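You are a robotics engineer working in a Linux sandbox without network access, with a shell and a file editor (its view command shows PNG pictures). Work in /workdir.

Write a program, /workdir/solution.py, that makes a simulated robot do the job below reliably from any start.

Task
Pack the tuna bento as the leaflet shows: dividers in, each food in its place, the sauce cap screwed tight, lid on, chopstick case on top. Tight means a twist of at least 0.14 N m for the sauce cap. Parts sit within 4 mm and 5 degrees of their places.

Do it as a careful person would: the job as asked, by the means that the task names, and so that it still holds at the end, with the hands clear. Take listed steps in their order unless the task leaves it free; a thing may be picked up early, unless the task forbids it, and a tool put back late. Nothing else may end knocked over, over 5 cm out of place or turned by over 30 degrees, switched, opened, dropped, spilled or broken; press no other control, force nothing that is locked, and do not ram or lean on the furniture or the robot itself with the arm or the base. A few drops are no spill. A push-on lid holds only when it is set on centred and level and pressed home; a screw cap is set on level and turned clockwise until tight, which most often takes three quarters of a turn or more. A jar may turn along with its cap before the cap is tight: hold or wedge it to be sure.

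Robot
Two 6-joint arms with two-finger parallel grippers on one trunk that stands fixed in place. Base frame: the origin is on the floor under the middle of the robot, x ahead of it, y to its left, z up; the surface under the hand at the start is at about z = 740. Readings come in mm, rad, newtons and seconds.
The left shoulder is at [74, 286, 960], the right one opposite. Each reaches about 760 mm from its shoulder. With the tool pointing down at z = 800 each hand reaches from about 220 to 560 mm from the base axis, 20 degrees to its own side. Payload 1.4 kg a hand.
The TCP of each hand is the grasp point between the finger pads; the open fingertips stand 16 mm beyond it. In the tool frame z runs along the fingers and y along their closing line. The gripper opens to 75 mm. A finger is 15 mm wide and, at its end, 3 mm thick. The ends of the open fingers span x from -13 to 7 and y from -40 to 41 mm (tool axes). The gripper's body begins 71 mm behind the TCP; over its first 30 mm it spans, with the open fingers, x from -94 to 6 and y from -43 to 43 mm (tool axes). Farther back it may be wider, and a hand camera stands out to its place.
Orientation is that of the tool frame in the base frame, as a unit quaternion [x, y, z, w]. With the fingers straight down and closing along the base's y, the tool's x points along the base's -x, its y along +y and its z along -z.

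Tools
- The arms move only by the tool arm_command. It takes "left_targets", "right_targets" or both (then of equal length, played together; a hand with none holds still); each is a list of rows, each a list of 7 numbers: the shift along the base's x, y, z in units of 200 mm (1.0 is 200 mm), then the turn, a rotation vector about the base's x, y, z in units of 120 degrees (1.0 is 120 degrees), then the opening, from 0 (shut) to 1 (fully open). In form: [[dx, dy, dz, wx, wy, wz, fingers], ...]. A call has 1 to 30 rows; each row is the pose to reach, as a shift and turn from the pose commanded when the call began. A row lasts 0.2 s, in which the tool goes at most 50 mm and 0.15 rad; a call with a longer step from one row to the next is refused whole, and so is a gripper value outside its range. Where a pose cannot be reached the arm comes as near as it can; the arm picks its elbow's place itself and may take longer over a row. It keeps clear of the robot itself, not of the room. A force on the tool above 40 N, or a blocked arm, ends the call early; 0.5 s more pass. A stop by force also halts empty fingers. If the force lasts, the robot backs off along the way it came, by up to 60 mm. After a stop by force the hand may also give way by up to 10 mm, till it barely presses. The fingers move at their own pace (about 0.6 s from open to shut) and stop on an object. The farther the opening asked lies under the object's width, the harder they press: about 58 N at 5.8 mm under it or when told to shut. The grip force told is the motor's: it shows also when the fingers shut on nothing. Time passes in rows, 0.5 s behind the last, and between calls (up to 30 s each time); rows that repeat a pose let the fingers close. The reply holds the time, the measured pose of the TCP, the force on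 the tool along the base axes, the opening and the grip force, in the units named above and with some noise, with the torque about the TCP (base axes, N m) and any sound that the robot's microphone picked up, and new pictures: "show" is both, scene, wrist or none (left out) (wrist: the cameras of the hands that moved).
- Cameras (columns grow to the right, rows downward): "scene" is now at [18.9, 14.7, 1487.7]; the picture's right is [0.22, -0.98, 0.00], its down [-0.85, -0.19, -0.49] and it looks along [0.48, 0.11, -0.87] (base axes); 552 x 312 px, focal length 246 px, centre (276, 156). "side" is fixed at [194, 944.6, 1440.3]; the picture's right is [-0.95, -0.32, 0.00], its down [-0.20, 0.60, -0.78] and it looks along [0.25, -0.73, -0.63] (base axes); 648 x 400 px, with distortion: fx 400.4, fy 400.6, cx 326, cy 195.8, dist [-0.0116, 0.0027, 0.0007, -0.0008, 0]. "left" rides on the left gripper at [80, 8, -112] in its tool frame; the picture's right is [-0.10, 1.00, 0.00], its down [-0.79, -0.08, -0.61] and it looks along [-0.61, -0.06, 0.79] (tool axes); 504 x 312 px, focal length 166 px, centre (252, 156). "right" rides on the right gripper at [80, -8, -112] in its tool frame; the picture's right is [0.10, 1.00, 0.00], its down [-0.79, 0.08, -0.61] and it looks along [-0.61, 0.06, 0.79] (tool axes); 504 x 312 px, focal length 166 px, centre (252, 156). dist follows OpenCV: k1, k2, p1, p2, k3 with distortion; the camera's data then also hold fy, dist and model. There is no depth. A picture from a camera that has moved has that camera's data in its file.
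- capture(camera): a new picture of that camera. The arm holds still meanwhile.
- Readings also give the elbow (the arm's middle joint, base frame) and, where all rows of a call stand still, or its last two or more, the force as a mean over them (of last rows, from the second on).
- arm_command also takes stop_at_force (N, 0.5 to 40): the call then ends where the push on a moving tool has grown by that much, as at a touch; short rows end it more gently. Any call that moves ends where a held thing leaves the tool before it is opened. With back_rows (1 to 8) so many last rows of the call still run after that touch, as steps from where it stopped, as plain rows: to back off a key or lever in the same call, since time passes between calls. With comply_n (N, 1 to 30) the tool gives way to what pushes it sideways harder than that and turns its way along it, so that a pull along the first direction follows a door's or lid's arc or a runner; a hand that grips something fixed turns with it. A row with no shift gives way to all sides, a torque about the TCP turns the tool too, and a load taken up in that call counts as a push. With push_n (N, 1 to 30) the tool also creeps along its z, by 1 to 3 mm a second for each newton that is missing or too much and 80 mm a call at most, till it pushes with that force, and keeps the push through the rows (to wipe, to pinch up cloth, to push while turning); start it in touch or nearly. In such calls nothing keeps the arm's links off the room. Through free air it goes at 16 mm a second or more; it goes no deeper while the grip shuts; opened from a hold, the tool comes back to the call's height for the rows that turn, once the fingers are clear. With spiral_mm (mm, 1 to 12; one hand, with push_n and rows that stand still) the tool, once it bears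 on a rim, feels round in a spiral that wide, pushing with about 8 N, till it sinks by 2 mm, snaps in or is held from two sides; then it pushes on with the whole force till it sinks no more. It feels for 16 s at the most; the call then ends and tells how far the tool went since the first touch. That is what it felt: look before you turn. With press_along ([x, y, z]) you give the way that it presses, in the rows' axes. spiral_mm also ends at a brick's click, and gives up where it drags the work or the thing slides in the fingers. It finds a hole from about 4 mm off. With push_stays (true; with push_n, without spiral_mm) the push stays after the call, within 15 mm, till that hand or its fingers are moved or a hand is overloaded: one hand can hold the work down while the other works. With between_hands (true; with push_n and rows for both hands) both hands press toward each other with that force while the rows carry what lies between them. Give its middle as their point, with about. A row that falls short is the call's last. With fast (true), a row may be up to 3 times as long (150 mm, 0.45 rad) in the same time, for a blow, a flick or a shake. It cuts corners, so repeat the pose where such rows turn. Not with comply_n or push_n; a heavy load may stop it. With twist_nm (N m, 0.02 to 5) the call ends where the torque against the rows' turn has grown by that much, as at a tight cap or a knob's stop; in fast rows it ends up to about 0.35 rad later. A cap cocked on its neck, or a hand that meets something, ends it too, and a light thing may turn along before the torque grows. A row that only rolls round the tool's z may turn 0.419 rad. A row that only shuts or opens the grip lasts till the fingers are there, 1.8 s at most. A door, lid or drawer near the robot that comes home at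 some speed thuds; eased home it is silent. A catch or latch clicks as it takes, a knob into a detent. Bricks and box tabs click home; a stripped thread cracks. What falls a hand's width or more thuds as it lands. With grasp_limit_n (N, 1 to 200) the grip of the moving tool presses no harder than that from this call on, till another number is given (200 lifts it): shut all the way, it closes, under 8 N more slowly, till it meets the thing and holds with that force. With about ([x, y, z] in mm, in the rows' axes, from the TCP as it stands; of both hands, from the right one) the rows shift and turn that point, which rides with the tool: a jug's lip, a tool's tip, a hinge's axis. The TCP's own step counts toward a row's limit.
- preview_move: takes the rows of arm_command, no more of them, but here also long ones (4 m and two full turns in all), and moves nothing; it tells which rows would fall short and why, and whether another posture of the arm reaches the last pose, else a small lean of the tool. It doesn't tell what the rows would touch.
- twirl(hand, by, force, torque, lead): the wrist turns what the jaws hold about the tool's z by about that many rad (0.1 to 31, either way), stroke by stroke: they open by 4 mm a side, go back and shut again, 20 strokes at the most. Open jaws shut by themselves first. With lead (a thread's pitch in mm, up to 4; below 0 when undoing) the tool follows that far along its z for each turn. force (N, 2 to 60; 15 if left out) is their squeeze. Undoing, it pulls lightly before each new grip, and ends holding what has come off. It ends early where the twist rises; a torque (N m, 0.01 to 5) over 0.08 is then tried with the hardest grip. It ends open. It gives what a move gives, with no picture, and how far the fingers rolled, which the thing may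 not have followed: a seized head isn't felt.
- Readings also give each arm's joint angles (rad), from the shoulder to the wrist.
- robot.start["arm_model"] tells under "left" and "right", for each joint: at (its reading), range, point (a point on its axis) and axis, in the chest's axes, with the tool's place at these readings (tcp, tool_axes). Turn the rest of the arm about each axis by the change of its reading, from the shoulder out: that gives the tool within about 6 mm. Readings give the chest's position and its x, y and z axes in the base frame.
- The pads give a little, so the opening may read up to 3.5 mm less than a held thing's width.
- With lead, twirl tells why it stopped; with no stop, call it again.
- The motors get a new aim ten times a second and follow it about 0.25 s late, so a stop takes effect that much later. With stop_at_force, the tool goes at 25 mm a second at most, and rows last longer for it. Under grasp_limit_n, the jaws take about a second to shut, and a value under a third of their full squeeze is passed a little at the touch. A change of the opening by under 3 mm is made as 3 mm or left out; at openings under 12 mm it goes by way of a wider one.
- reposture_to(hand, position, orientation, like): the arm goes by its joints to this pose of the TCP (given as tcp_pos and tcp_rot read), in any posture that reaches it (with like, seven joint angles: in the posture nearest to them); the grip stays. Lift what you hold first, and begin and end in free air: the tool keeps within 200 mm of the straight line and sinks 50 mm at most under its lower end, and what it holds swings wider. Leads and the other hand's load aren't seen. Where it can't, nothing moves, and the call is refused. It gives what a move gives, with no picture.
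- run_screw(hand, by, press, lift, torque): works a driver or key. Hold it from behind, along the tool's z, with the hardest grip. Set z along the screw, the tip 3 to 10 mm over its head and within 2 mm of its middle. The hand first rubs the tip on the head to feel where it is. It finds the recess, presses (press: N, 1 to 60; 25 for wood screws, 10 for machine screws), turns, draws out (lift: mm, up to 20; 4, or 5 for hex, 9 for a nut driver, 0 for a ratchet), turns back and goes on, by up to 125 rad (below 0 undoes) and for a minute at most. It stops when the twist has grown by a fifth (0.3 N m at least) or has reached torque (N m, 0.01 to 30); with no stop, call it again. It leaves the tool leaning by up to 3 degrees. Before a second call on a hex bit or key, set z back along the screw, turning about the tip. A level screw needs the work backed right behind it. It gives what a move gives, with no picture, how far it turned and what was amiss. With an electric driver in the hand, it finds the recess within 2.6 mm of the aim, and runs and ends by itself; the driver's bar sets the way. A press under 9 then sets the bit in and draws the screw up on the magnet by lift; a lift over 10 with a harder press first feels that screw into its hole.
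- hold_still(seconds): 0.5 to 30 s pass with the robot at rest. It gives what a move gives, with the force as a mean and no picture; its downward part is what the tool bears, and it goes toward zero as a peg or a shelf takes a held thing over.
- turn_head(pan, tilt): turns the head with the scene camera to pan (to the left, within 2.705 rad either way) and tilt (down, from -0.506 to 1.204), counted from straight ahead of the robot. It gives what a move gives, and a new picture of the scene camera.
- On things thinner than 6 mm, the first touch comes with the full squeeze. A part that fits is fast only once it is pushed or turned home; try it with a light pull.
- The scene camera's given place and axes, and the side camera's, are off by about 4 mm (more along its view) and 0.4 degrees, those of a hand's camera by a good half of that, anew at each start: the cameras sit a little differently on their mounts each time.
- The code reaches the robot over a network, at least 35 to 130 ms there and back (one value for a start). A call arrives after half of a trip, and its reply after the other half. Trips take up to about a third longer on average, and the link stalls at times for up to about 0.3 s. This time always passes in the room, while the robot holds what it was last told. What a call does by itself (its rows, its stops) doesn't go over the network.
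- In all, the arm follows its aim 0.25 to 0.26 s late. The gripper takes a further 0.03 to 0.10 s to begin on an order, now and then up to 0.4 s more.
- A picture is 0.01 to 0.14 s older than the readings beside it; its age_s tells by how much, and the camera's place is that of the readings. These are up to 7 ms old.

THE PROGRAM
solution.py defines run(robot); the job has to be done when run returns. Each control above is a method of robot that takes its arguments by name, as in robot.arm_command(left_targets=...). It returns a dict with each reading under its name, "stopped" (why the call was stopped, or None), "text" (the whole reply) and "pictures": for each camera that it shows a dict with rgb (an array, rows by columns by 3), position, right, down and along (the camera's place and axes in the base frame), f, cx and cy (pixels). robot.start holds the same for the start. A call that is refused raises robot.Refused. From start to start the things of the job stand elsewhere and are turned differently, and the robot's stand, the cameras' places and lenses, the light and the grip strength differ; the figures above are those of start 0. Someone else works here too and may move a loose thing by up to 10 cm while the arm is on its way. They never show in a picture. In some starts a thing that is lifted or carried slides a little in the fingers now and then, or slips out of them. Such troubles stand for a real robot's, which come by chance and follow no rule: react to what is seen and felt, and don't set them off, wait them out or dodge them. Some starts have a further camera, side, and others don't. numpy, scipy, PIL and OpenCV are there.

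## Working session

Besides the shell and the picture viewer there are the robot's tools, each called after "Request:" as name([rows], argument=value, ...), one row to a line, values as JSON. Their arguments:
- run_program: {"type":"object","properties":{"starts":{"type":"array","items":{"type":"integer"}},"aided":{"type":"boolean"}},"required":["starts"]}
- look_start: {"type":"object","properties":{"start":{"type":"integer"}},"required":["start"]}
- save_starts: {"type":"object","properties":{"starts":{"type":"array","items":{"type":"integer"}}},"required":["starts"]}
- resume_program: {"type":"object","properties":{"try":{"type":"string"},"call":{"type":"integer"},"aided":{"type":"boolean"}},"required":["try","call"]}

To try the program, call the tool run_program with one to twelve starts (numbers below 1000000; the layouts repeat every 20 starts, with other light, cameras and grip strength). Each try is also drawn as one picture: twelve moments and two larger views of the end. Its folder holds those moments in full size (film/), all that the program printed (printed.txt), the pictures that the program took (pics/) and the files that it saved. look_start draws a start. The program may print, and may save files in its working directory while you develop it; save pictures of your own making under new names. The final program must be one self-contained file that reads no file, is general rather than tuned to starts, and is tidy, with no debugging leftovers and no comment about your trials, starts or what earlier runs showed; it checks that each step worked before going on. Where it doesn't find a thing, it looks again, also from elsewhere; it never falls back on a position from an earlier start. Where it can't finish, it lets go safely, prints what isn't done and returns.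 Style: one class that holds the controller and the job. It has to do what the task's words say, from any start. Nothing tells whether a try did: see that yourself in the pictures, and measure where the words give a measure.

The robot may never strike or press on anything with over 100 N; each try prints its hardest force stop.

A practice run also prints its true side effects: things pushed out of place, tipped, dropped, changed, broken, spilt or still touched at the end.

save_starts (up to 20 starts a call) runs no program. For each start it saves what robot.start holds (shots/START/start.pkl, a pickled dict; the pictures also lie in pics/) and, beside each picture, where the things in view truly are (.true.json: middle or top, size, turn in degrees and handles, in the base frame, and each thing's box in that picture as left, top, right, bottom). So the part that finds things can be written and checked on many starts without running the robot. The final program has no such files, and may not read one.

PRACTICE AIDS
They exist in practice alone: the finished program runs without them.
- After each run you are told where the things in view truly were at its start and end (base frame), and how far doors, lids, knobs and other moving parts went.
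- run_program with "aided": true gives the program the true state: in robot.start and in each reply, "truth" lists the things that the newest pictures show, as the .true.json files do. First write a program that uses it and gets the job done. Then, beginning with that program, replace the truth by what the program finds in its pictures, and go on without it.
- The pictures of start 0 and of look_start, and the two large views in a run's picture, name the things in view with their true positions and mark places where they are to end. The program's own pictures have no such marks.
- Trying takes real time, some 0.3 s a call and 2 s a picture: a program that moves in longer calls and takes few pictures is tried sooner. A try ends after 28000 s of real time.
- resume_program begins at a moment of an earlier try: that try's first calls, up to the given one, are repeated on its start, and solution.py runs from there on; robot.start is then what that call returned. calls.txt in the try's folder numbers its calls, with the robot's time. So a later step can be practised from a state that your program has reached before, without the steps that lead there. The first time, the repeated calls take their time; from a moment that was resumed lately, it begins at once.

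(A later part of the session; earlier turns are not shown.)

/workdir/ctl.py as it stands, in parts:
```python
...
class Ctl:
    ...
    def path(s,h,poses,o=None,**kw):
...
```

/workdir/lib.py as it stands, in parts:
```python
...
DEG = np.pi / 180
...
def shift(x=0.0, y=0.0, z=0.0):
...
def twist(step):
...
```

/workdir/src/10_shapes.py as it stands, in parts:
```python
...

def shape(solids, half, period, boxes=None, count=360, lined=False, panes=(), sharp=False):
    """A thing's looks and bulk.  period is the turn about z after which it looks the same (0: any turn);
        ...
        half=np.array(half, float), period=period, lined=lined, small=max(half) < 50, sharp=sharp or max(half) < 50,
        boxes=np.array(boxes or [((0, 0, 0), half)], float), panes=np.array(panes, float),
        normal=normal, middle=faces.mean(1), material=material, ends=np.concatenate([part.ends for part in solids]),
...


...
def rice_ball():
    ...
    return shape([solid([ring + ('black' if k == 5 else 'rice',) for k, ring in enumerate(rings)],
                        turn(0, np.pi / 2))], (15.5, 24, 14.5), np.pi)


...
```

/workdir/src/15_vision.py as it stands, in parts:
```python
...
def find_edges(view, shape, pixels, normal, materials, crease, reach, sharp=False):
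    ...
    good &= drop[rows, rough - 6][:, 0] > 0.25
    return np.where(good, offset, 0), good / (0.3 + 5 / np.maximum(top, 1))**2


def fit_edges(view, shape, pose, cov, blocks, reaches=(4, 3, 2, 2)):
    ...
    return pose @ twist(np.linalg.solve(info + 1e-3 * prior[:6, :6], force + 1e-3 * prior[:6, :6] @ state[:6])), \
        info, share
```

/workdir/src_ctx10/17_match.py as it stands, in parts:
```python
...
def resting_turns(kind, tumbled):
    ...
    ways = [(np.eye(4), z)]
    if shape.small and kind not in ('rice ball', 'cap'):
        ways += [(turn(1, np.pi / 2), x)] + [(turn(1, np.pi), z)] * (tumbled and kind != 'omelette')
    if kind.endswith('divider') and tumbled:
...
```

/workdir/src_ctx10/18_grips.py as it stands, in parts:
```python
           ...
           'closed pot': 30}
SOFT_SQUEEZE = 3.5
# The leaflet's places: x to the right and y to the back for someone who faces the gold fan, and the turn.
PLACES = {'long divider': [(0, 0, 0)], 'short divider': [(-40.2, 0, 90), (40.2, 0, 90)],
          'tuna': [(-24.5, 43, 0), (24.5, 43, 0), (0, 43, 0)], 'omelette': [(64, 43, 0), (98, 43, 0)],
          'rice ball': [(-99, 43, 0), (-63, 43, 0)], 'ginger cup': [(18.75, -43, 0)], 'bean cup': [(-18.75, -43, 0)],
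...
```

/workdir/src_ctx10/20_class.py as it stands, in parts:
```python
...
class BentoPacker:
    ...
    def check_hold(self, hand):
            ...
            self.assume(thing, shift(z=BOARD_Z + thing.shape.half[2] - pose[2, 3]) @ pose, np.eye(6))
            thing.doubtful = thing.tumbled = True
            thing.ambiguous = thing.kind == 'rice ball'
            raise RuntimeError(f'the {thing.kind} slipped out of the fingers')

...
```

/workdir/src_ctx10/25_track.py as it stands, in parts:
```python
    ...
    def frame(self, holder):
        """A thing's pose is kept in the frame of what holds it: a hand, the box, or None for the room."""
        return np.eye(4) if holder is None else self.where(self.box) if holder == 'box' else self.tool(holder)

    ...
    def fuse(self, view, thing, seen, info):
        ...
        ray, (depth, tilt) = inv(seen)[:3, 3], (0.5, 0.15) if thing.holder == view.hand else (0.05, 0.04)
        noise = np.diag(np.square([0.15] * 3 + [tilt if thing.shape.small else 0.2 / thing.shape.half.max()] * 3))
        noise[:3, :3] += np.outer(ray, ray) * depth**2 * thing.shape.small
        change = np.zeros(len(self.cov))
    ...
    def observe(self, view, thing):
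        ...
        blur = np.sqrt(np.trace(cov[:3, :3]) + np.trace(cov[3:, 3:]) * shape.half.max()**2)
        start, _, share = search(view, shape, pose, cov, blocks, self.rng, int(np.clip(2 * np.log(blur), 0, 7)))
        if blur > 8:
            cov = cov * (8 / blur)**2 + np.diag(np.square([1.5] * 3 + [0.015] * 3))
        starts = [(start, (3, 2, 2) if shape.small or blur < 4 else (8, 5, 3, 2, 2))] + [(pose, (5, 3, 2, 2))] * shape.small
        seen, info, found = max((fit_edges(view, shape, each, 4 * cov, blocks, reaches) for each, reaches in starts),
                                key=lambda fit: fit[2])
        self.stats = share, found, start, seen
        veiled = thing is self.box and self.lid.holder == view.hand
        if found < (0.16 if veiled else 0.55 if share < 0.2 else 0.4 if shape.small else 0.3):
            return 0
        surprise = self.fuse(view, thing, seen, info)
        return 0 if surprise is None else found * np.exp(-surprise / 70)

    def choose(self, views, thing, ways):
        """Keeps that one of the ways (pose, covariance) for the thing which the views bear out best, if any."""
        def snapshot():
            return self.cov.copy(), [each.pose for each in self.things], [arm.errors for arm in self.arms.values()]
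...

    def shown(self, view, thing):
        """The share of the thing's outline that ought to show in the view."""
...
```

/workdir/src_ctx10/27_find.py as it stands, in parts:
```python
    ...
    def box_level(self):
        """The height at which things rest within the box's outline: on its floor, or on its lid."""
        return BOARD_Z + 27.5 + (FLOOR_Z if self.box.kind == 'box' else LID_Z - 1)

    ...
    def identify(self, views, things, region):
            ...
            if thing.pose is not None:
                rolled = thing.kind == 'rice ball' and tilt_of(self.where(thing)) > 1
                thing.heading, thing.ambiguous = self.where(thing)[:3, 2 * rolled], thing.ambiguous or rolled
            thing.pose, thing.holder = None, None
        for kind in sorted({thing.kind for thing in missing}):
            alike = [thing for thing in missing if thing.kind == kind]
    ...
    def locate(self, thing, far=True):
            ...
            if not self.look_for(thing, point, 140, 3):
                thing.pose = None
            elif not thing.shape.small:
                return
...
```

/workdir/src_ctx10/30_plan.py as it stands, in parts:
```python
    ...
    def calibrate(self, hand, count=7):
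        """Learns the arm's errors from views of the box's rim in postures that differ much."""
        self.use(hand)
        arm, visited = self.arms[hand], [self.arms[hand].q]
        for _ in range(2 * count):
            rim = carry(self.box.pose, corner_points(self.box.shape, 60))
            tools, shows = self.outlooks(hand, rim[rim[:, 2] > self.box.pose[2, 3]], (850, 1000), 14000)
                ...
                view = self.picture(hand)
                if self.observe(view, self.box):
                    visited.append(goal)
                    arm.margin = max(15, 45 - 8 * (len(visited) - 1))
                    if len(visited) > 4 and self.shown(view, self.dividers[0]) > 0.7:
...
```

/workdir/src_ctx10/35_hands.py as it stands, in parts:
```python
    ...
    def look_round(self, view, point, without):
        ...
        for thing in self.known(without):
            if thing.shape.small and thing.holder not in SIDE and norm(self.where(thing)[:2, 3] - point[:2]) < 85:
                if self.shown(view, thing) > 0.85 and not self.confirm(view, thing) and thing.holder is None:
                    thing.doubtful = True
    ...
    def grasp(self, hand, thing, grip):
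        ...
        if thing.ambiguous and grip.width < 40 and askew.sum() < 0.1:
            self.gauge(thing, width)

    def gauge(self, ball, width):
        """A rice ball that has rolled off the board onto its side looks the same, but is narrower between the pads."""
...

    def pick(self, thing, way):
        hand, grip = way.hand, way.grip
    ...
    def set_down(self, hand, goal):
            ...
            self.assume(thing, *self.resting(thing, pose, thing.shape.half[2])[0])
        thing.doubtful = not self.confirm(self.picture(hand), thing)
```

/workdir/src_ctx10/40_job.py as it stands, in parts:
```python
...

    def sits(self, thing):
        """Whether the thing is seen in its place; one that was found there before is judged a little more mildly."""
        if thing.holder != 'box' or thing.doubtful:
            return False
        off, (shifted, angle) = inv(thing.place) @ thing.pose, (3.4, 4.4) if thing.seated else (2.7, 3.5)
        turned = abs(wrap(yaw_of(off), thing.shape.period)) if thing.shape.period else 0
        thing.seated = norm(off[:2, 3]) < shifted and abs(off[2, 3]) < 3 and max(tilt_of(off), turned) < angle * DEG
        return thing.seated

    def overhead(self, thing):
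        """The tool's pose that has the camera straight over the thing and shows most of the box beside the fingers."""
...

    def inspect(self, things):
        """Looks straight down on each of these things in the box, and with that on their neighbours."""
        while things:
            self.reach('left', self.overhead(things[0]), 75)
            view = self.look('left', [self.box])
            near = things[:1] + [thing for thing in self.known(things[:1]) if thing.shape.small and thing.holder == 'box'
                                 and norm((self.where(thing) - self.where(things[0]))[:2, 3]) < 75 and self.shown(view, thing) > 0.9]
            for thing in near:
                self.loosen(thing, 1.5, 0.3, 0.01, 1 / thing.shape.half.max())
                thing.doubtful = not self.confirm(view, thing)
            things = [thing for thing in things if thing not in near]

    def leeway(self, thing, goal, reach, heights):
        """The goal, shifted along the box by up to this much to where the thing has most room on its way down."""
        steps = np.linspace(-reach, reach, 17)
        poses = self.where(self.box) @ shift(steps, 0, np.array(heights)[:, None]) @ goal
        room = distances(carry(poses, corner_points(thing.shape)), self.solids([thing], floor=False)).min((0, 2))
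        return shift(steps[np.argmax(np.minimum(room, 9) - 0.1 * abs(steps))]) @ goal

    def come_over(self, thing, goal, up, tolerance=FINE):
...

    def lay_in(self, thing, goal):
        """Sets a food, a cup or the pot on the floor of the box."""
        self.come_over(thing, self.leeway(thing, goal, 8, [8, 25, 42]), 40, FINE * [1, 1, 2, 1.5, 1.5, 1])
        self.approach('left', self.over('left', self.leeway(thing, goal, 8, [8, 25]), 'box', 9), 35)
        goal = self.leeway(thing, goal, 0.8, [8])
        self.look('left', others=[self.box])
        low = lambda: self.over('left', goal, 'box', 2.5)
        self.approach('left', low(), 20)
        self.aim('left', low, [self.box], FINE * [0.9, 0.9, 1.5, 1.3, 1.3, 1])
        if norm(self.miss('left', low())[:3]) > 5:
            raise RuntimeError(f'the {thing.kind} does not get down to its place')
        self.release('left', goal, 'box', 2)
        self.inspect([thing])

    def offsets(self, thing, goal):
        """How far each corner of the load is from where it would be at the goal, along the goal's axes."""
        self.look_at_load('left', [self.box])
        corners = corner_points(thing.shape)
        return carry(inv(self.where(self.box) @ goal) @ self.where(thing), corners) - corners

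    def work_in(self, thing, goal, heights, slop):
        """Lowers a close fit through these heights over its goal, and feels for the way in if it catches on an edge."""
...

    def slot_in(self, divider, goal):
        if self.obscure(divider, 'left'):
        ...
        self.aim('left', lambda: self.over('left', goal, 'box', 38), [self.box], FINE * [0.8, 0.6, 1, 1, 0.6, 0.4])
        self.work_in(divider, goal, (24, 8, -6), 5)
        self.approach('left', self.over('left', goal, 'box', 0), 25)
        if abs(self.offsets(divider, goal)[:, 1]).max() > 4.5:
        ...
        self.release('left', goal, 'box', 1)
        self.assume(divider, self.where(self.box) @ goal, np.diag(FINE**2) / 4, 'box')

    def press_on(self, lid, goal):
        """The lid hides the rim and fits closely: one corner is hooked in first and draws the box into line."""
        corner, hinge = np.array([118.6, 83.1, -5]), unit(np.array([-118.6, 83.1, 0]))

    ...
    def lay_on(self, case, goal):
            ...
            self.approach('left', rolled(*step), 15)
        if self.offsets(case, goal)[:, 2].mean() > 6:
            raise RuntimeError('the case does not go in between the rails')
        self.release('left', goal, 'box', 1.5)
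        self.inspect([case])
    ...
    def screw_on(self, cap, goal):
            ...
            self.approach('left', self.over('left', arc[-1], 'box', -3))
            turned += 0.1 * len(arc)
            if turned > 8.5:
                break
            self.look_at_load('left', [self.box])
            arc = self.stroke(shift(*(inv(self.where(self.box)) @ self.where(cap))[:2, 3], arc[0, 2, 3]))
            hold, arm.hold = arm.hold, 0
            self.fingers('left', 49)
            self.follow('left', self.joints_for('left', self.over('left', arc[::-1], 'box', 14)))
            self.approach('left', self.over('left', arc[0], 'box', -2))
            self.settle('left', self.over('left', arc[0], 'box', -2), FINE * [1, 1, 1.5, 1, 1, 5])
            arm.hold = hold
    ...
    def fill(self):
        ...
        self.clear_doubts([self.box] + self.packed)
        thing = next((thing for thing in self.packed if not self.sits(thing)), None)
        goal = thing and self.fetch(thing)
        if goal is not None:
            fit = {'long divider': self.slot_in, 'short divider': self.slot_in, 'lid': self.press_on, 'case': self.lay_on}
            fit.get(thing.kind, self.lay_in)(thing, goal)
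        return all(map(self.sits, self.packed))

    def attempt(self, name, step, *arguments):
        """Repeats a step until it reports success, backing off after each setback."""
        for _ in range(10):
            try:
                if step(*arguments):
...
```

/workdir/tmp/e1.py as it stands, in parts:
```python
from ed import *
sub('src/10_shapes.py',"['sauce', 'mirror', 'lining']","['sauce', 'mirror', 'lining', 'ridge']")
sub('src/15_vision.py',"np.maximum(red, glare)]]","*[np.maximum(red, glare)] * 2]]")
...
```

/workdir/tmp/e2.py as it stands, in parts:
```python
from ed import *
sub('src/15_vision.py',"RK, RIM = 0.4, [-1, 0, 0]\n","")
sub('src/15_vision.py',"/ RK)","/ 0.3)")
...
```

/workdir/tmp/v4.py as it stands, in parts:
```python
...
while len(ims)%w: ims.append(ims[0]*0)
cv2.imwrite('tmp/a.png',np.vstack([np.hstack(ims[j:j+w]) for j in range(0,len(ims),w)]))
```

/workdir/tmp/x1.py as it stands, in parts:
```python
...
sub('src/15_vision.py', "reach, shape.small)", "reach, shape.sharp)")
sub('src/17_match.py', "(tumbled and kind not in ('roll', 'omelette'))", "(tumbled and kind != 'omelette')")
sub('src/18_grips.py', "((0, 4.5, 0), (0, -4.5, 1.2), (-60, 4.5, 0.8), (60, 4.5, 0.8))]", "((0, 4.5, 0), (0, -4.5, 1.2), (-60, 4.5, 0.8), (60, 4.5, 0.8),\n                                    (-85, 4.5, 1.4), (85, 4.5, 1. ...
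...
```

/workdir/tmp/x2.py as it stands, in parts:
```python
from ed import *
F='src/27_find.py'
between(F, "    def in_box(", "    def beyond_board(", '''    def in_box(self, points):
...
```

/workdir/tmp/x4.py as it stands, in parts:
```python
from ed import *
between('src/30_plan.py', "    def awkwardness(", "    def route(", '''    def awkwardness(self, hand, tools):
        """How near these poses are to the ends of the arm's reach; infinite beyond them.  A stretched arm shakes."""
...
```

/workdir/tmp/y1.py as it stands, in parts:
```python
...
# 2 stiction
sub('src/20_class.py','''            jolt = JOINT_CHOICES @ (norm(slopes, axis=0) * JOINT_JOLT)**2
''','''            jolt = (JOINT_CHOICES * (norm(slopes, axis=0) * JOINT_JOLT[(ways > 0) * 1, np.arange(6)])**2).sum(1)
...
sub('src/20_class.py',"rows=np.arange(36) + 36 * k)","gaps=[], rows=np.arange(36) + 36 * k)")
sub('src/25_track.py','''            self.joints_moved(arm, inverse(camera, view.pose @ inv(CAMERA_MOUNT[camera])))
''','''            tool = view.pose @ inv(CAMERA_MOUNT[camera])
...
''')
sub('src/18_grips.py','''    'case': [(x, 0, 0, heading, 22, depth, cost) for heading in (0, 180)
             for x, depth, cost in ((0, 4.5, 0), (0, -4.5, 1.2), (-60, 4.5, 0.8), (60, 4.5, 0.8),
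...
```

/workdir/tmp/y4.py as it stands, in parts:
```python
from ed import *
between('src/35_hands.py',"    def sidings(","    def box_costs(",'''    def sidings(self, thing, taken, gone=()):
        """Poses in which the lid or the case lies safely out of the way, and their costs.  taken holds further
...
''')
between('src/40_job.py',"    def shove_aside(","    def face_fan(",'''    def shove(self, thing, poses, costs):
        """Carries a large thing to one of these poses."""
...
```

```bash
cd /workdir && cat > tmp/e3.py <<'EOF'
from ed import *
sub('src/15_vision.py',"""        info, share


""",'''        info, share


def centre_on(view, shape, pose):
    """Centres the outline of a thing's top on the bright patch that a view from straight above shows there.

    Shade makes the patch smaller than the top, so all sides may lie inward by the same unknown amount.
    Returns the pose (camera frame), the contrast at the outline, and the patch's half sizes.
    """
    x, y, z = shape.half
    along, angle = np.tile(np.linspace(-0.6, 0.6, 12), 4)[:, None], np.arange(48) * np.pi / 24
    angle = angle // (np.pi / 2 - 1e-9) * np.pi / 2 if shape.period else angle
    normal = np.c_[np.cos(angle), np.sin(angle)]
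    points = (normal + along * normal[:, ::-1] * bool(shape.period)) * [x, y]
    levers = np.c_[normal, points[:, 0] * normal[:, 1] - points[:, 1] * normal[:, 0], -np.ones(48)]
    steps, green = np.arange(-14, 12, 0.25), view.colour @ inv(OPPONENT)[1]
    lines = np.dstack([points[:, None] + normal[:, None] * steps[:, None], np.full((48, len(steps)), shape.brim)])
    for span in (6, 1.5):
        pixels = project(view, carry(pose, lines)).astype(np.float32)
        light = cv2.remap(green, pixels[..., 0], pixels[..., 1], cv2.INTER_CUBIC, borderMode=cv2.BORDER_REPLICATE)
        fall = np.tanh((np.roll(light, 4, 1) - np.roll(light, -4, 1)) / (1.2 * np.quantile(light[:, 40:56], 0.85) + 20))
        shifts = np.linspace(-span, span, 13)
        moves = np.c_[tuple(grid(shifts, shifts, shifts[::2] / 40 * bool(shape.period), np.arange(-0.5, 2.6, 0.5)))]
        scores = fall[np.arange(48), np.rint((moves @ levers.T - steps[0]) * 4).astype(int).clip(0, len(steps) - 1)].mean(1)
        dx, dy, yaw, _ = np.average(moves, 0, np.exp((scores - scores.max()) / 0.012))
        pose = pose @ shift(dx, dy) @ turn(2, yaw)
    sizes = [half + steps[36:68][fall[abs(normal[:, k]) > 0.9, 36:68].mean(0).argmax()] for k, half in enumerate((x, y))]
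    return pose, scores.max(), sizes


''')
sub('src/10_shapes.py',"panes=(), sharp=False):","panes=(), sharp=False, brim=None):")
sub('src/10_shapes.py',"""show mostly by contrast.\"\"\"""","""show mostly by contrast.
    brim is the height of the outline that it shows from above, if that isn't its top.\"\"\"""")
sub('src/10_shapes.py',"panes=np.array(panes, float),","panes=np.array(panes, float), brim=brim or half[2],")
sub('src/10_shapes.py',"(15.5, 24, 14.5), np.pi)","(15.5, 24, 14.5), np.pi, brim=4)")
EOF
cd tmp && python e3.py && cd .. && ./build.sh lib && cat > tmp/i10.py <<'EOF'
from i2 import *
rng=np.random.default_rng(0); R=collections.defaultdict(list); N=collections.defaultdict(list)
for s in S:
    if s['aside']>15: continue
    v=oview(s['run'],s['o']); sh=SHAPES[s['kind']]; B=s['B']
    seen,info,found=fit_edges(v,SHAPES['divided box'],B['M0'],4*B['cov'],B['blocks'],(5,3,2,2))
    noise=np.diag(np.square([.15]*3+[.2/123]*3)); t=np.linalg.solve(np.eye(6)+info@(B['cov']+noise),info); P=B['M0']@twist(B['cov']@t@untwist(inv(B['M0'])@seen))
    pl=s['place'].copy(); pl[2,3]=-17.5+sh.half[2]
    M,sc,size=centre_on(v,sh,P@pl@shift(*rng.normal(size=2)*1.5)@turn(2,rng.normal()*.03)); d=inv(pl)@inv(P)@M
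    R[s['kind']].append(np.r_[d[:2,3]-s['t'][:2],(wrap(yaw_of(d),np.pi)/DEG-s['tyaw'])*bool(sh.period),sc,size])
    if s['kind'] in('tuna','omelette','rice ball'): N[s['kind']].append(centre_on(v,sh,P@shift(0,-2*pl[1,3])@pl)[1])
    if s['kind']=='omelette' and s['run'][-1]=='0' : print('side',centre_on(v,sh,P@shift(-34*np.sign(pl[0,3]))@pl)[1:])
np.set_printoptions(precision=2)
for k,a in R.items():
    a=np.array(a); print(f'{k:10s} n {len(a):2d} mean {a[:,:3].mean(0)} sd {a[:,:3].std(0)} max {norm(a[:,:2],axis=1).max():.1f} score {a[:,3].min():.2f}..{a[:,3].max():.2f} neg {max(N[k],default=0):.2f} size x {a[:,4].min()}..{a[:,4].max()} y {a[:,5].min()}..{a[:,5].max()}')
EOF
python tmp/i10.py
```

```text
side (np.float32(0.31688482), [np.float64(10.5), np.float64(19.5)])
side (np.float32(0.2986156), [np.float64(10.5), np.float64(19.75)])
side (np.float32(0.29506588), [np.float64(10.75), np.float64(19.75)])
side (np.float32(0.3053831), [np.float64(10.75), np.float64(20.0)])
tuna       n 29 mean [ 0.67  0.03 -0.31] sd [0.54 0.51 0.48] max 1.8 score 0.22..0.38 neg 0.08 size x 9.25..10.75 y 20.25..21.75
omelette   n 15 mean [ 0.31 -0.56 -0.18] sd [0.41 0.63 0.71] max 2.2 score 0.20..0.28 neg 0.05 size x 11.75..12.25 y 18.25..20.0
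rice ball  n 11 mean [-1.18  0.04  0.05] sd [1.62 0.68 1.41] max 5.2 score 0.11..0.23 neg 0.07 size x 11.5..16.5 y 22.0..23.5
ginger cup n  6 mean [0.76 0.09 0.  ] sd [1.12 0.86 0.  ] max 2.2 score 0.15..0.41 neg 0.00 size x 16.5..18.25 y 15.25..18.25
bean cup   n  6 mean [ 0.02 -0.08  0.  ] sd [0.73 0.33 0.  ] max 1.1 score 0.19..0.37 neg 0.00 size x 18.0..18.5 y 18.25..18.75
roll       n  6 mean [-0.37 -0.64  0.  ] sd [0.94 0.74 0.  ] max 1.9 score 0.23..0.48 neg 0.00 size x 15.5..16.0 y 14.75..15.5
```

```bash
cd /workdir && python - <<'EOF'
import sys; sys.path.insert(0,'tmp')
from ed import *
sub('src/15_vision.py',"good / (0.3 + 5 / np.maximum(top, 1))**2","good / (0.3 + abs(ridge) + 5 / np.maximum(top, 1))**2")
EOF
./build.sh lib; cat >> tmp/i10.py <<'EOF'
print(np.array(R['rice ball'])); print([(s['run'][-1],s['n']) for s in S if s['kind']=='rice ball' and s['aside']<=15])
EOF
python tmp/i10.py | tail -19
```

```text
side (np.float32(0.30618122), [np.float64(10.75), np.float64(20.0)])
tuna       n 29 mean [ 0.42  0.12 -0.32] sd [0.54 0.48 0.49] max 1.6 score 0.22..0.38 neg 0.08 size x 9.25..10.75 y 20.25..21.75
omelette   n 15 mean [ 0.17 -0.35 -0.2 ] sd [0.46 0.59 0.74] max 2.1 score 0.20..0.28 neg 0.07 size x 11.75..12.25 y 18.25..20.0
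rice ball  n 11 mean [-1.22  0.03  0.08] sd [1.62 0.71 1.42] max 5.2 score 0.11..0.23 neg 0.07 size x 11.5..16.75 y 22.0..23.5
ginger cup n  6 mean [ 0.43 -0.18  0.  ] sd [0.88 0.87 0.  ] max 2.0 score 0.15..0.41 neg 0.00 size x 16.5..18.25 y 15.0..18.25
bean cup   n  6 mean [-0.01 -0.22  0.  ] sd [0.73 0.39 0.  ] max 1.3 score 0.19..0.37 neg 0.00 size x 18.0..18.5 y 18.25..18.5
roll       n  6 mean [-0.53 -0.67  0.  ] sd [0.72 0.69 0.  ] max 1.9 score 0.23..0.48 neg 0.00 size x 15.5..16.0 y 14.75..15.5
[[ 0.59  0.55 -1.18  0.18 14.5  23.25]
 [ 0.06  0.89 -2.38  0.18 14.25 22.75]
 [-2.82 -0.17  3.04  0.14 11.5  23.  ]
 [ 0.37 -0.93 -0.88  0.23 15.5  23.5 ]
 [-1.69  0.11  1.41  0.14 14.   22.75]
 [-1.76 -0.79  0.59  0.16 13.25 23.25]
 [-0.58  1.12 -1.34  0.15 15.   23.  ]
 [-5.2  -0.02  0.75  0.11 16.75 22.  ]
 [-1.87 -0.47  0.72  0.15 13.25 22.25]
 [-0.27 -0.81  0.21  0.16 14.25 22.25]
 [-0.28  0.85 -0.09  0.2  15.   23.5 ]]
[('0', 747), ('0', 861), ('1', 570), ('1', 623), ('2', 726), ('2', 889), ('3', 914), ('5', 622), ('7', 603), ('7', 648), ('7', 792)]
```

```bash
cd /workdir && cat > tmp/i11.py <<'EOF'
from i2 import *
ims=[]
for s in S:
    if s['aside']>15 or s['kind'] not in ('rice ball','ginger cup'): continue
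    v=oview(s['run'],s['o']); sh=SHAPES[s['kind']]; B=s['B']
    seen,info,found=fit_edges(v,SHAPES['divided box'],B['M0'],4*B['cov'],B['blocks'],(5,3,2,2))
    noise=np.diag(np.square([.15]*3+[.2/123]*3)); t=np.linalg.solve(np.eye(6)+info@(B['cov']+noise),info); P=B['M0']@twist(B['cov']@t@untwist(inv(B['M0'])@seen))
    pl=s['place'].copy(); pl[2,3]=-17.5+sh.half[2]; M=P@pl@shift(*s['t'][:2]); k=3.5
    X,Y=np.meshgrid(np.arange(260)/k-130/k,-(np.arange(260)/k-130/k))
    px=project(v,carry(M,np.c_[X.ravel(),Y.ravel(),np.full(X.size,sh.brim)])).reshape(X.shape+(2,)).astype(np.float32)
    im=cv2.remap(v.rgb[...,::-1],px[...,0],px[...,1],cv2.INTER_CUBIC); x,y=(sh.half[:2]*k).astype(int)
    cv2.rectangle(im,(130-x,130-y),(130+x,130+y),(255,255,0),1); cv2.putText(im,f"{s['run'][-1]} {s['n']}",(3,14),0,.5,(255,255,0),1); ims.append(im)
ims.append(ims[0]*0)
cv2.imwrite('tmp/a.png',np.vstack([np.hstack(ims[i:i+6]) for i in (0,6,12)]))
EOF
python tmp/i11.py
```

```text
(no output)
```

View /workdir/tmp/a.png

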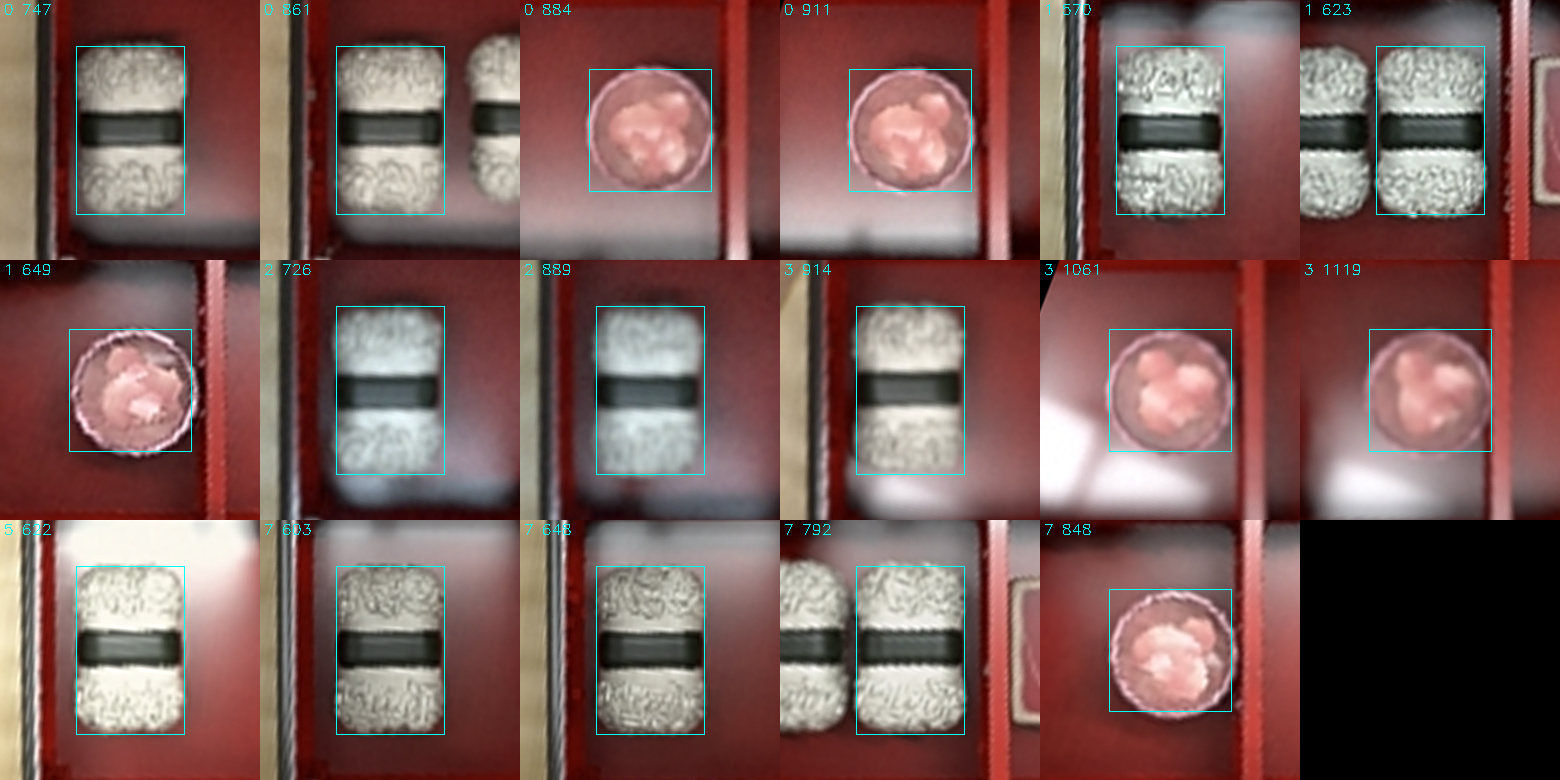

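```bash
cd /workdir && python - <<'EOF'
import sys; sys.path.insert(0,'tmp')
from ed import *
sub('src/15_vision.py',"np.tile(np.linspace(-0.6, 0.6, 12), 4)[:, None]","np.tile(np.outer([-1, 1], np.linspace(0.3, 0.68, 6)), 4).reshape(2, 4, 6).swapaxes(0, 1).reshape(48, 1)")
sub('src/15_vision.py',"""    along, angle = np.tile(np.outer([-1, 1], np.linspace(0.3, 0.68, 6)), 4).reshape(2, 4, 6).swapaxes(0, 1).reshape(48, 1), np.arange(48) * np.pi / 24
    angle = angle // (np.pi / 2 - 1e-9) * np.pi / 2 if shape.period else angle
    normal = np.c_[np.cos(angle), np.sin(angle)]
    points = (normal + along * normal[:, ::-1] * bool(shape.period)) * [x, y]
""","""    side, sign, along = grid(np.arange(4) * np.pi / 2, [-1, 1], np.linspace(0.3, 0.68, 6) * bool(shape.period))
    angle = side if shape.period else np.arange(48) * np.pi / 24
    normal = np.c_[np.cos(angle), np.sin(angle)]
    points = (normal + (sign * along)[:, None] * normal[:, ::-1]) * [x, y]
""")
sub('src/15_vision.py',"    x, y, z = shape.half\n    side","    x, y, _ = shape.half\n    side")
EOF
./build.sh lib; sed -i '$d' tmp/i10.py; python tmp/i10.py | tail -6;  sed -i 's/np.roll(light, 4, 1) - np.roll(light, -4, 1)/np.roll(light, 6, 1) - np.roll(light, -6, 1)/' lib.py;  python tmp/i10.py | tail -6
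```

```text
tuna       n 29 mean [ 0.43  0.11 -0.24] sd [0.54 0.48 0.46] max 1.6 score 0.22..0.37 neg 0.08 size x 9.25..10.75 y 20.25..21.5
omelette   n 15 mean [ 0.21 -0.38 -0.09] sd [0.41 0.59 0.79] max 2.1 score 0.19..0.28 neg 0.07 size x 11.75..12.25 y 18.0..20.0
rice ball  n 11 mean [-0.39 -0.   -0.48] sd [0.49 0.68 1.24] max 1.2 score 0.16..0.30 neg 0.07 size x 14.5..15.0 y 22.0..23.5
ginger cup n  6 mean [ 0.43 -0.18  0.  ] sd [0.88 0.87 0.  ] max 2.0 score 0.15..0.41 neg 0.00 size x 16.5..18.25 y 15.0..18.25
bean cup   n  6 mean [-0.01 -0.22  0.  ] sd [0.73 0.39 0.  ] max 1.3 score 0.19..0.37 neg 0.00 size x 18.0..18.5 y 18.25..18.5
roll       n  6 mean [-0.53 -0.67  0.  ] sd [0.72 0.69 0.  ] max 1.9 score 0.23..0.48 neg 0.00 size x 15.5..16.0 y 14.75..15.5
tuna       n 29 mean [ 0.42  0.12 -0.29] sd [0.55 0.49 0.48] max 1.7 score 0.24..0.41 neg 0.10 size x 9.5..10.75 y 20.5..21.5
omelette   n 15 mean [ 0.22 -0.38 -0.07] sd [0.41 0.6  0.78] max 2.1 score 0.25..0.36 neg 0.09 size x 11.5..12.25 y 18.0..19.75
rice ball  n 11 mean [-0.34 -0.06 -0.44] sd [0.45 0.69 1.33] max 1.2 score 0.22..0.37 neg 0.09 size x 14.25..15.0 y 21.75..23.25
ginger cup n  6 mean [0.64 0.9  0.  ] sd [1.44 1.36 0.  ] max 2.9 score 0.18..0.41 neg 0.00 size x 16.0..18.5 y 14.25..18.5
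bean cup   n  6 mean [ 0.01 -0.03  0.  ] sd [0.76 0.48 0.  ] max 1.3 score 0.22..0.36 neg 0.00 size x 18.25..18.75 y 16.25..18.75
roll       n  6 mean [-0.52 -0.68  0.  ] sd [0.72 0.71 0.  ] max 1.9 score 0.29..0.52 neg 0.00 size x 15.75..16.0 y 15.0..15.5
```

```bash
cd /workdir && cat > tmp/e4.py <<'EOF'
from ed import *
V,T,F,P,H,J='src/15_vision.py','src/25_track.py','src/27_find.py','src/30_plan.py','src/35_hands.py','src/40_job.py'
sub(V,"(camera frame), the contrast at the outline, and the patch's half sizes.","(camera frame) and the contrast at the outline.")
between(V,"    sizes = [half + steps","\n\n\n","    return pose, scores.max()")
# tracking
sub(T,"""        noise = np.diag(np.square([0.15] * 3 + [tilt if thing.shape.small else 0.2 / thing.shape.half.max()] * 3))
""","""        shaded = thing.holder == 'box' and thing.shape.small and thing not in (self.pot, self.cap)
        noise = np.diag(np.square([1.5 if shaded else 0.15] * 3
                                  + [tilt if thing.shape.small else 0.2 / thing.shape.half.max()] * 3))
""")
between(T,"        start, _, share = search(","        surprise = self.fuse","""        start, _, share = search(view, shape, pose, cov, blocks, self.rng, int(np.clip(2 * np.log(blur), 0, 7)))
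        if blur > 8:
            cov = cov * (8 / blur)**2 + np.diag(np.square([1.5] * 3 + [0.015] * 3))
        starts = [(start, (3, 2, 2) if shape.small or blur < 4 else (8, 5, 3, 2, 2))]
        starts += [(pose, (5, 3, 2, 2))] * (shape.small or shape.lined)
        starts += [(start, (16, 10, 6, 3, 2, 2))] * bool(shape.lined and blur > 12)
        seen, info, found = max((fit_edges(view, shape, each, 4 * cov, blocks, reaches) for each, reaches in starts),
                                key=lambda fit: fit[2])
        self.stats = share, found, start, seen
        if shape.lined:
            needed = 0.25 if self.lid.holder == view.hand else 0.42
        else:
            needed = 0.55 if share < 0.2 else 0.4 if shape.small else 0.3
        if found < needed:
            return 0
""")
between(T,"    def choose(self","    def shown(",'''    def snapshot(self):
        return self.cov.copy(), [thing.pose for thing in self.things], [arm.errors.copy() for arm in self.arms.values()]

    def restore(self, cov, poses, errors):
        self.cov = cov.copy()
        for thing, pose in zip(self.things, poses):
            thing.pose = pose
        for arm, values in zip(self.arms.values(), errors):
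            arm.errors = values.copy()

    def choose(self, views, thing, ways):
        """Keeps that one of the ways (pose, covariance) for the thing which the views bear out best, if any."""
        trials = [(0, self.snapshot())]
        for pose, cov in ways:
            self.assume(thing, pose, cov, thing.holder)
            likelihood = 1 - 0.1 * tilt_of(pose) * (thing.tumbled and tilt_of(pose) > 1)
            trials.append((likelihood * sum(self.observe(view, thing) for view in views), self.snapshot()))
            self.restore(*trials[0][1])
        merit, state = max(trials, key=lambda trial: trial[0])
        self.restore(*state)
        self.merits = [trial[0] for trial in trials]
        return merit > 0.3 * len(views)

''')
# finding
sub(F,"(FLOOR_Z if self.box.kind == 'box' else LID_Z - 1)","(FLOOR_Z if self.box.shape.lined else LID_Z - 1)")
sub(F,"""                rolled = thing.kind == 'rice ball' and tilt_of(self.where(thing)) > 1
                thing.heading, thing.ambiguous = self.where(thing)[:3, 2 * rolled], thing.ambiguous or rolled
            thing.pose, thing.holder = None, None
""","""                rolled = bool(thing.kind in NARROW and tilt_of(self.where(thing)) > 1)
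                thing.heading, thing.ambiguous = self.where(thing)[:3, 2 * rolled], thing.ambiguous or rolled
            thing.ambiguous = thing.ambiguous or thing.tumbled and thing.kind in NARROW
            thing.pose, thing.holder, thing.seated = None, None, False
""")
sub(F,"""            thing.pose = None
        raise RuntimeError""","""            thing.pose, thing.tumbled = None, True
        raise RuntimeError""")
sub('src/17_match.py',"""    if shape.small and kind not in ('rice ball', 'cap'):
        ways += [(turn(1, np.pi / 2), x)] + [(turn(1, np.pi), z)] * (tumbled and kind != 'omelette')""",
"""    if shape.small and kind not in ('rice ball', 'omelette', 'cap'):
        ways += [(turn(1, np.pi / 2), x)] + [(turn(1, np.pi), z)] * (tumbled and kind != 'roll')""")
sub('src/18_grips.py',"SOFT_SQUEEZE = 3.5\n","""SOFT_SQUEEZE = 3.5
# Things that look the same on their side, and the opening below which the pads hold them lying so.
NARROW = {'rice ball': 28.5, 'omelette': 22.8}
""")
sub('src/20_class.py',"            thing.ambiguous = thing.kind == 'rice ball'\n","")
# calibration
sub(P,"""        arm, visited = self.arms[hand], [self.arms[hand].q]
        for _ in range(2 * count):
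""","""        arm, visited, misses, start = self.arms[hand], [self.arms[hand].q], 0, self.snapshot()
        for _ in range(4 * count):
            if misses > 1 and len(visited) < 6:
                self.restore(*start)
                visited, misses, arm.margin = visited[:1], 0, 45
""")
sub(P,"""                if self.observe(view, self.box):
                    visited.append(goal)
""","""                misses += 1
                if self.observe(view, self.box):
                    visited, misses = visited + [goal], misses - 1
""")
sub(P,'''in postures that differ much."""''','''in postures that differ much.

        If the views disagree, an early one has misled the filter, and it begins anew.
        """''')
# hands
sub(H,"""            if thing.shape.small and thing.holder not in SIDE and norm(self.where(thing)[:2, 3] - point[:2]) < 85:
""","""            loose = thing.holder not in SIDE and (not thing.seated or thing is self.pot)
            if thing.shape.small and loose and norm(self.where(thing)[:2, 3] - point[:2]) < 85:
""")
sub(H,"""            self.gauge(thing, width)
""","""            self.gauge(thing, grip, width)
        thing.tumbled = False
""")
between(H,"    def gauge(self","    def pick(",'''    def gauge(self, thing, grip, width):
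        """A thing that looks the same on its side is then narrower between the pads."""
        thing.ambiguous = False
        if (width < NARROW[thing.kind]) != (grip.width < 2 * thing.shape.half[0] - 1):
            roll, arm = turn(1, np.pi / 2), self.arms[thing.holder]
            axes, cov = np.kron(np.eye(2), roll[:3, :3]), self.cov[np.ix_(thing.rows, thing.rows)]
            self.assume(thing, self.where(thing) @ roll, axes.T @ cov @ axes, thing.holder)
            arm.sliding = axes.T @ arm.sliding @ axes

''')
sub(H,"        thing.tumbled = True\n        if holder","        if holder")
sub(H,"thing.doubtful = not self.confirm(self.picture(hand), thing)","thing.doubtful = thing.tumbled = not self.confirm(self.picture(hand), thing)")
# job
between(J,"    def sits(self","    def overhead(",'''    def sits(self, thing):
        return thing.seated and not thing.doubtful

    def misfit(self, thing):
        """How far a thing in the box is from its place: sideways, in height, and by tilt or turn in degrees."""
        off = inv(thing.place) @ thing.pose
        turned = abs(wrap(yaw_of(off), thing.shape.period)) if thing.shape.period else 0
        return np.array([norm(off[:2, 3]), abs(off[2, 3]), max(tilt_of(off), turned) / DEG])

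''')
between(J,"    def inspect(self","    def leeway(",'''    def inspect(self, things):
        """Looks straight down on each of these things in the box, and judges whether it is in its place.

        One that was found there before is judged a little more mildly.
        """
        for thing in things:
            self.reach('left', self.overhead(thing), 75)
            view = self.look('left', [self.box])
            flat = self.where(self.box) @ shift(*thing.pose[:2, 3], thing.place[2, 3]) @ turn(2, yaw_of(thing.pose))
            seen, contrast = centre_on(view, thing.shape, inv(self.camera(view)) @ flat)
            if contrast > 0.115 and thing.kind not in ('pot', 'case'):
                self.assume(thing, self.camera(view) @ seen, self.spread(thing, flat, 0.4, 0.3, 0.005, 0.012), 'box')
            else:
                self.loosen(thing, 2, 5 if thing is self.case else 0.3, 0.01, 1.5 / thing.shape.half.max())
                thing.doubtful = thing.tumbled = not self.confirm(view, thing)
            limits = [6, 3, 6] if thing.kind == 'pot' else [3.3, 4, 3.9] if thing.seated else [2.8, 4, 3.2]
            thing.seated = (self.misfit(thing) < limits).all()

''')
between(J,"    def lay_in(self","    def offsets(",'''    def lay_in(self, thing, goal):
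        """Sets a food, a cup or the pot on the floor of the box.  One that touches down early has slid in the fingers."""
        self.come_over(thing, self.leeway(thing, goal, 8, [8, 25, 42]), 40, FINE * [1, 1, 2, 1.5, 1.5, 1])
        self.approach('left', self.over('left', self.leeway(thing, goal, 8, [8, 25]), 'box', 9), 35)
        goal = self.leeway(thing, goal, 0.8, [8])
        self.look('left', others=[self.box])
        height = lambda: (self.where(thing) - self.where(self.box) @ goal)[2, 3]
        if height() < 14:
            self.approach('left', self.over('left', goal, 'box', 2.5), 20)
        if height() > 12:
            thing.pose = inv(self.tool('left')) @ shift(z=-9) @ self.where(thing)
            self.withdraw('left')
            self.stand(thing)
            raise RuntimeError(f'the {thing.kind} does not get down to its place')
        up = height() if height() > 6 else 2.5
        self.aim('left', lambda: self.over('left', goal, 'box', up), [self.box], FINE * [0.9, 0.9, 1.5, 1.3, 1.3, 1])
        self.release('left', goal, 'box', 2)
        self.inspect([thing] + [other for other in self.packed if other.shape.small and self.sits(other)
                                and norm((other.place - thing.place)[:2, 3]) < 45])

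''')
between(J,"    def work_in(self","    def slot_in(",'''    def work_in(self, divider, goal, up):
        """Lowers the divider to this height over its goal; if it catches on a rib, wiggles both ends under a light push."""
        self.approach('left', self.over('left', goal, 'box', up), 25)
        for width in (4, 6, 8, None):
            top = self.offsets(divider, goal)[:, 2].max()
            if top < max(up, 0) + 5:
                return
            if width is None:
                raise RuntimeError(f'the {divider.kind} does not go in')
            along, one, other = width * np.sin(np.outer([2, 1, 1.5], np.linspace(0, 4 * np.pi, 37)))
            poses = goal @ shift(along / 3, (one + other) / 2) @ turn(2, (one - other) / (2 * divider.shape.half[0]))
            self.follow('left', self.joints_for('left', self.over('left', poses, 'box', top - 11)))
            self.loosen(self.box, 1.5, 0, 0, 0.015)
            self.approach('left', self.over('left', goal, 'box', up), 25)

''')
sub(J,"        self.work_in(divider, goal, (24, 8, -6), 5)\n","        for up in (24, 8, -6):\n            self.work_in(divider, goal, up)\n")
sub(J,"""np.diag(FINE**2) / 4, 'box')
""","""np.diag(FINE**2) / 4, 'box')
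        divider.seated = True
        if all(each.seated for each in self.dividers):
            self.box.kind, self.box.shape = 'divided box', SHAPES['divided box']
""")
sub(J,"""        if self.offsets(case, goal)[:, 2].mean() > 6:
            raise RuntimeError('the case does not go in between the rails')
""","")
sub(J,"""            turned += 0.1 * len(arc)
            if turned > 8.5:
                break
            self.look_at_load('left', [self.box])
            arc = self.stroke(shift(*(inv(self.where(self.box)) @ self.where(cap))[:2, 3], arc[0, 2, 3]))
""","""            turned += 0.1 * len(arc)
            if turned > 8.5:
                break
            self.look_at_load('left', [self.box])
            x, y, z = (inv(self.where(self.box)) @ self.where(cap))[:3, 3]
            if z > arc[0, 2, 3] - 0.6 and turned < 4.5:
                self.loosen(self.pot, 2)
                raise RuntimeError('the cap does not sit down on the neck')
            arc = self.stroke(shift(x, y, arc[0, 2, 3]))
""")
sub(J,"""        thing = next((thing for thing in self.packed if not self.sits(thing)), None)
        goal = thing and self.fetch(thing)
""","""        thing = next((thing for thing in self.packed if not self.sits(thing)), None)
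        if thing and thing.holder == 'box' and not thing.ambiguous and (self.misfit(thing) < [7, 4, 10]).all():
            self.unload('left')
            self.inspect([thing])
        goal = self.fetch(thing) if thing and not self.sits(thing) else None
""")
sub(J,"for _ in range(10):\n            try:","for _ in range(20):\n            try:")
EOF
cd tmp && python e4.py && cd .. && grep -n "19.3\|seated" src/*.py | cut -c1-170
```

```text
src/20_class.py:21:                                       place=None, seated=False, doubtful=False, tumbled=False, ambiguous=False,
src/27_find.py:110:            thing.pose, thing.holder, thing.seated = None, None, False
src/35_hands.py:208:            loose = thing.holder not in SIDE and (not thing.seated or thing is self.pot)
src/35_hands.py:302:        thing.shunned, thing.seated = [], False
src/40_job.py:4:        return thing.seated and not thing.doubtful
src/40_job.py:38:            limits = [6, 3, 6] if thing.kind == 'pot' else [3.3, 4, 3.9] if thing.seated else [2.8, 4, 3.2]
src/40_job.py:39:            thing.seated = (self.misfit(thing) < limits).all()
src/40_job.py:111:        divider.seated = True
src/40_job.py:112:        if all(each.seated for each in self.dividers):
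src/40_job.py:170:        arc = self.stroke(shift(z=19.3) @ self.pot.pose)
src/40_job.py:204:        cap.place = shift(z=19.3) @ pot.pose
src/40_job.py:295:        loose = [other for other in self.known([thing]) if other.shape.small and not other.seated and apart(other) < 80]
```

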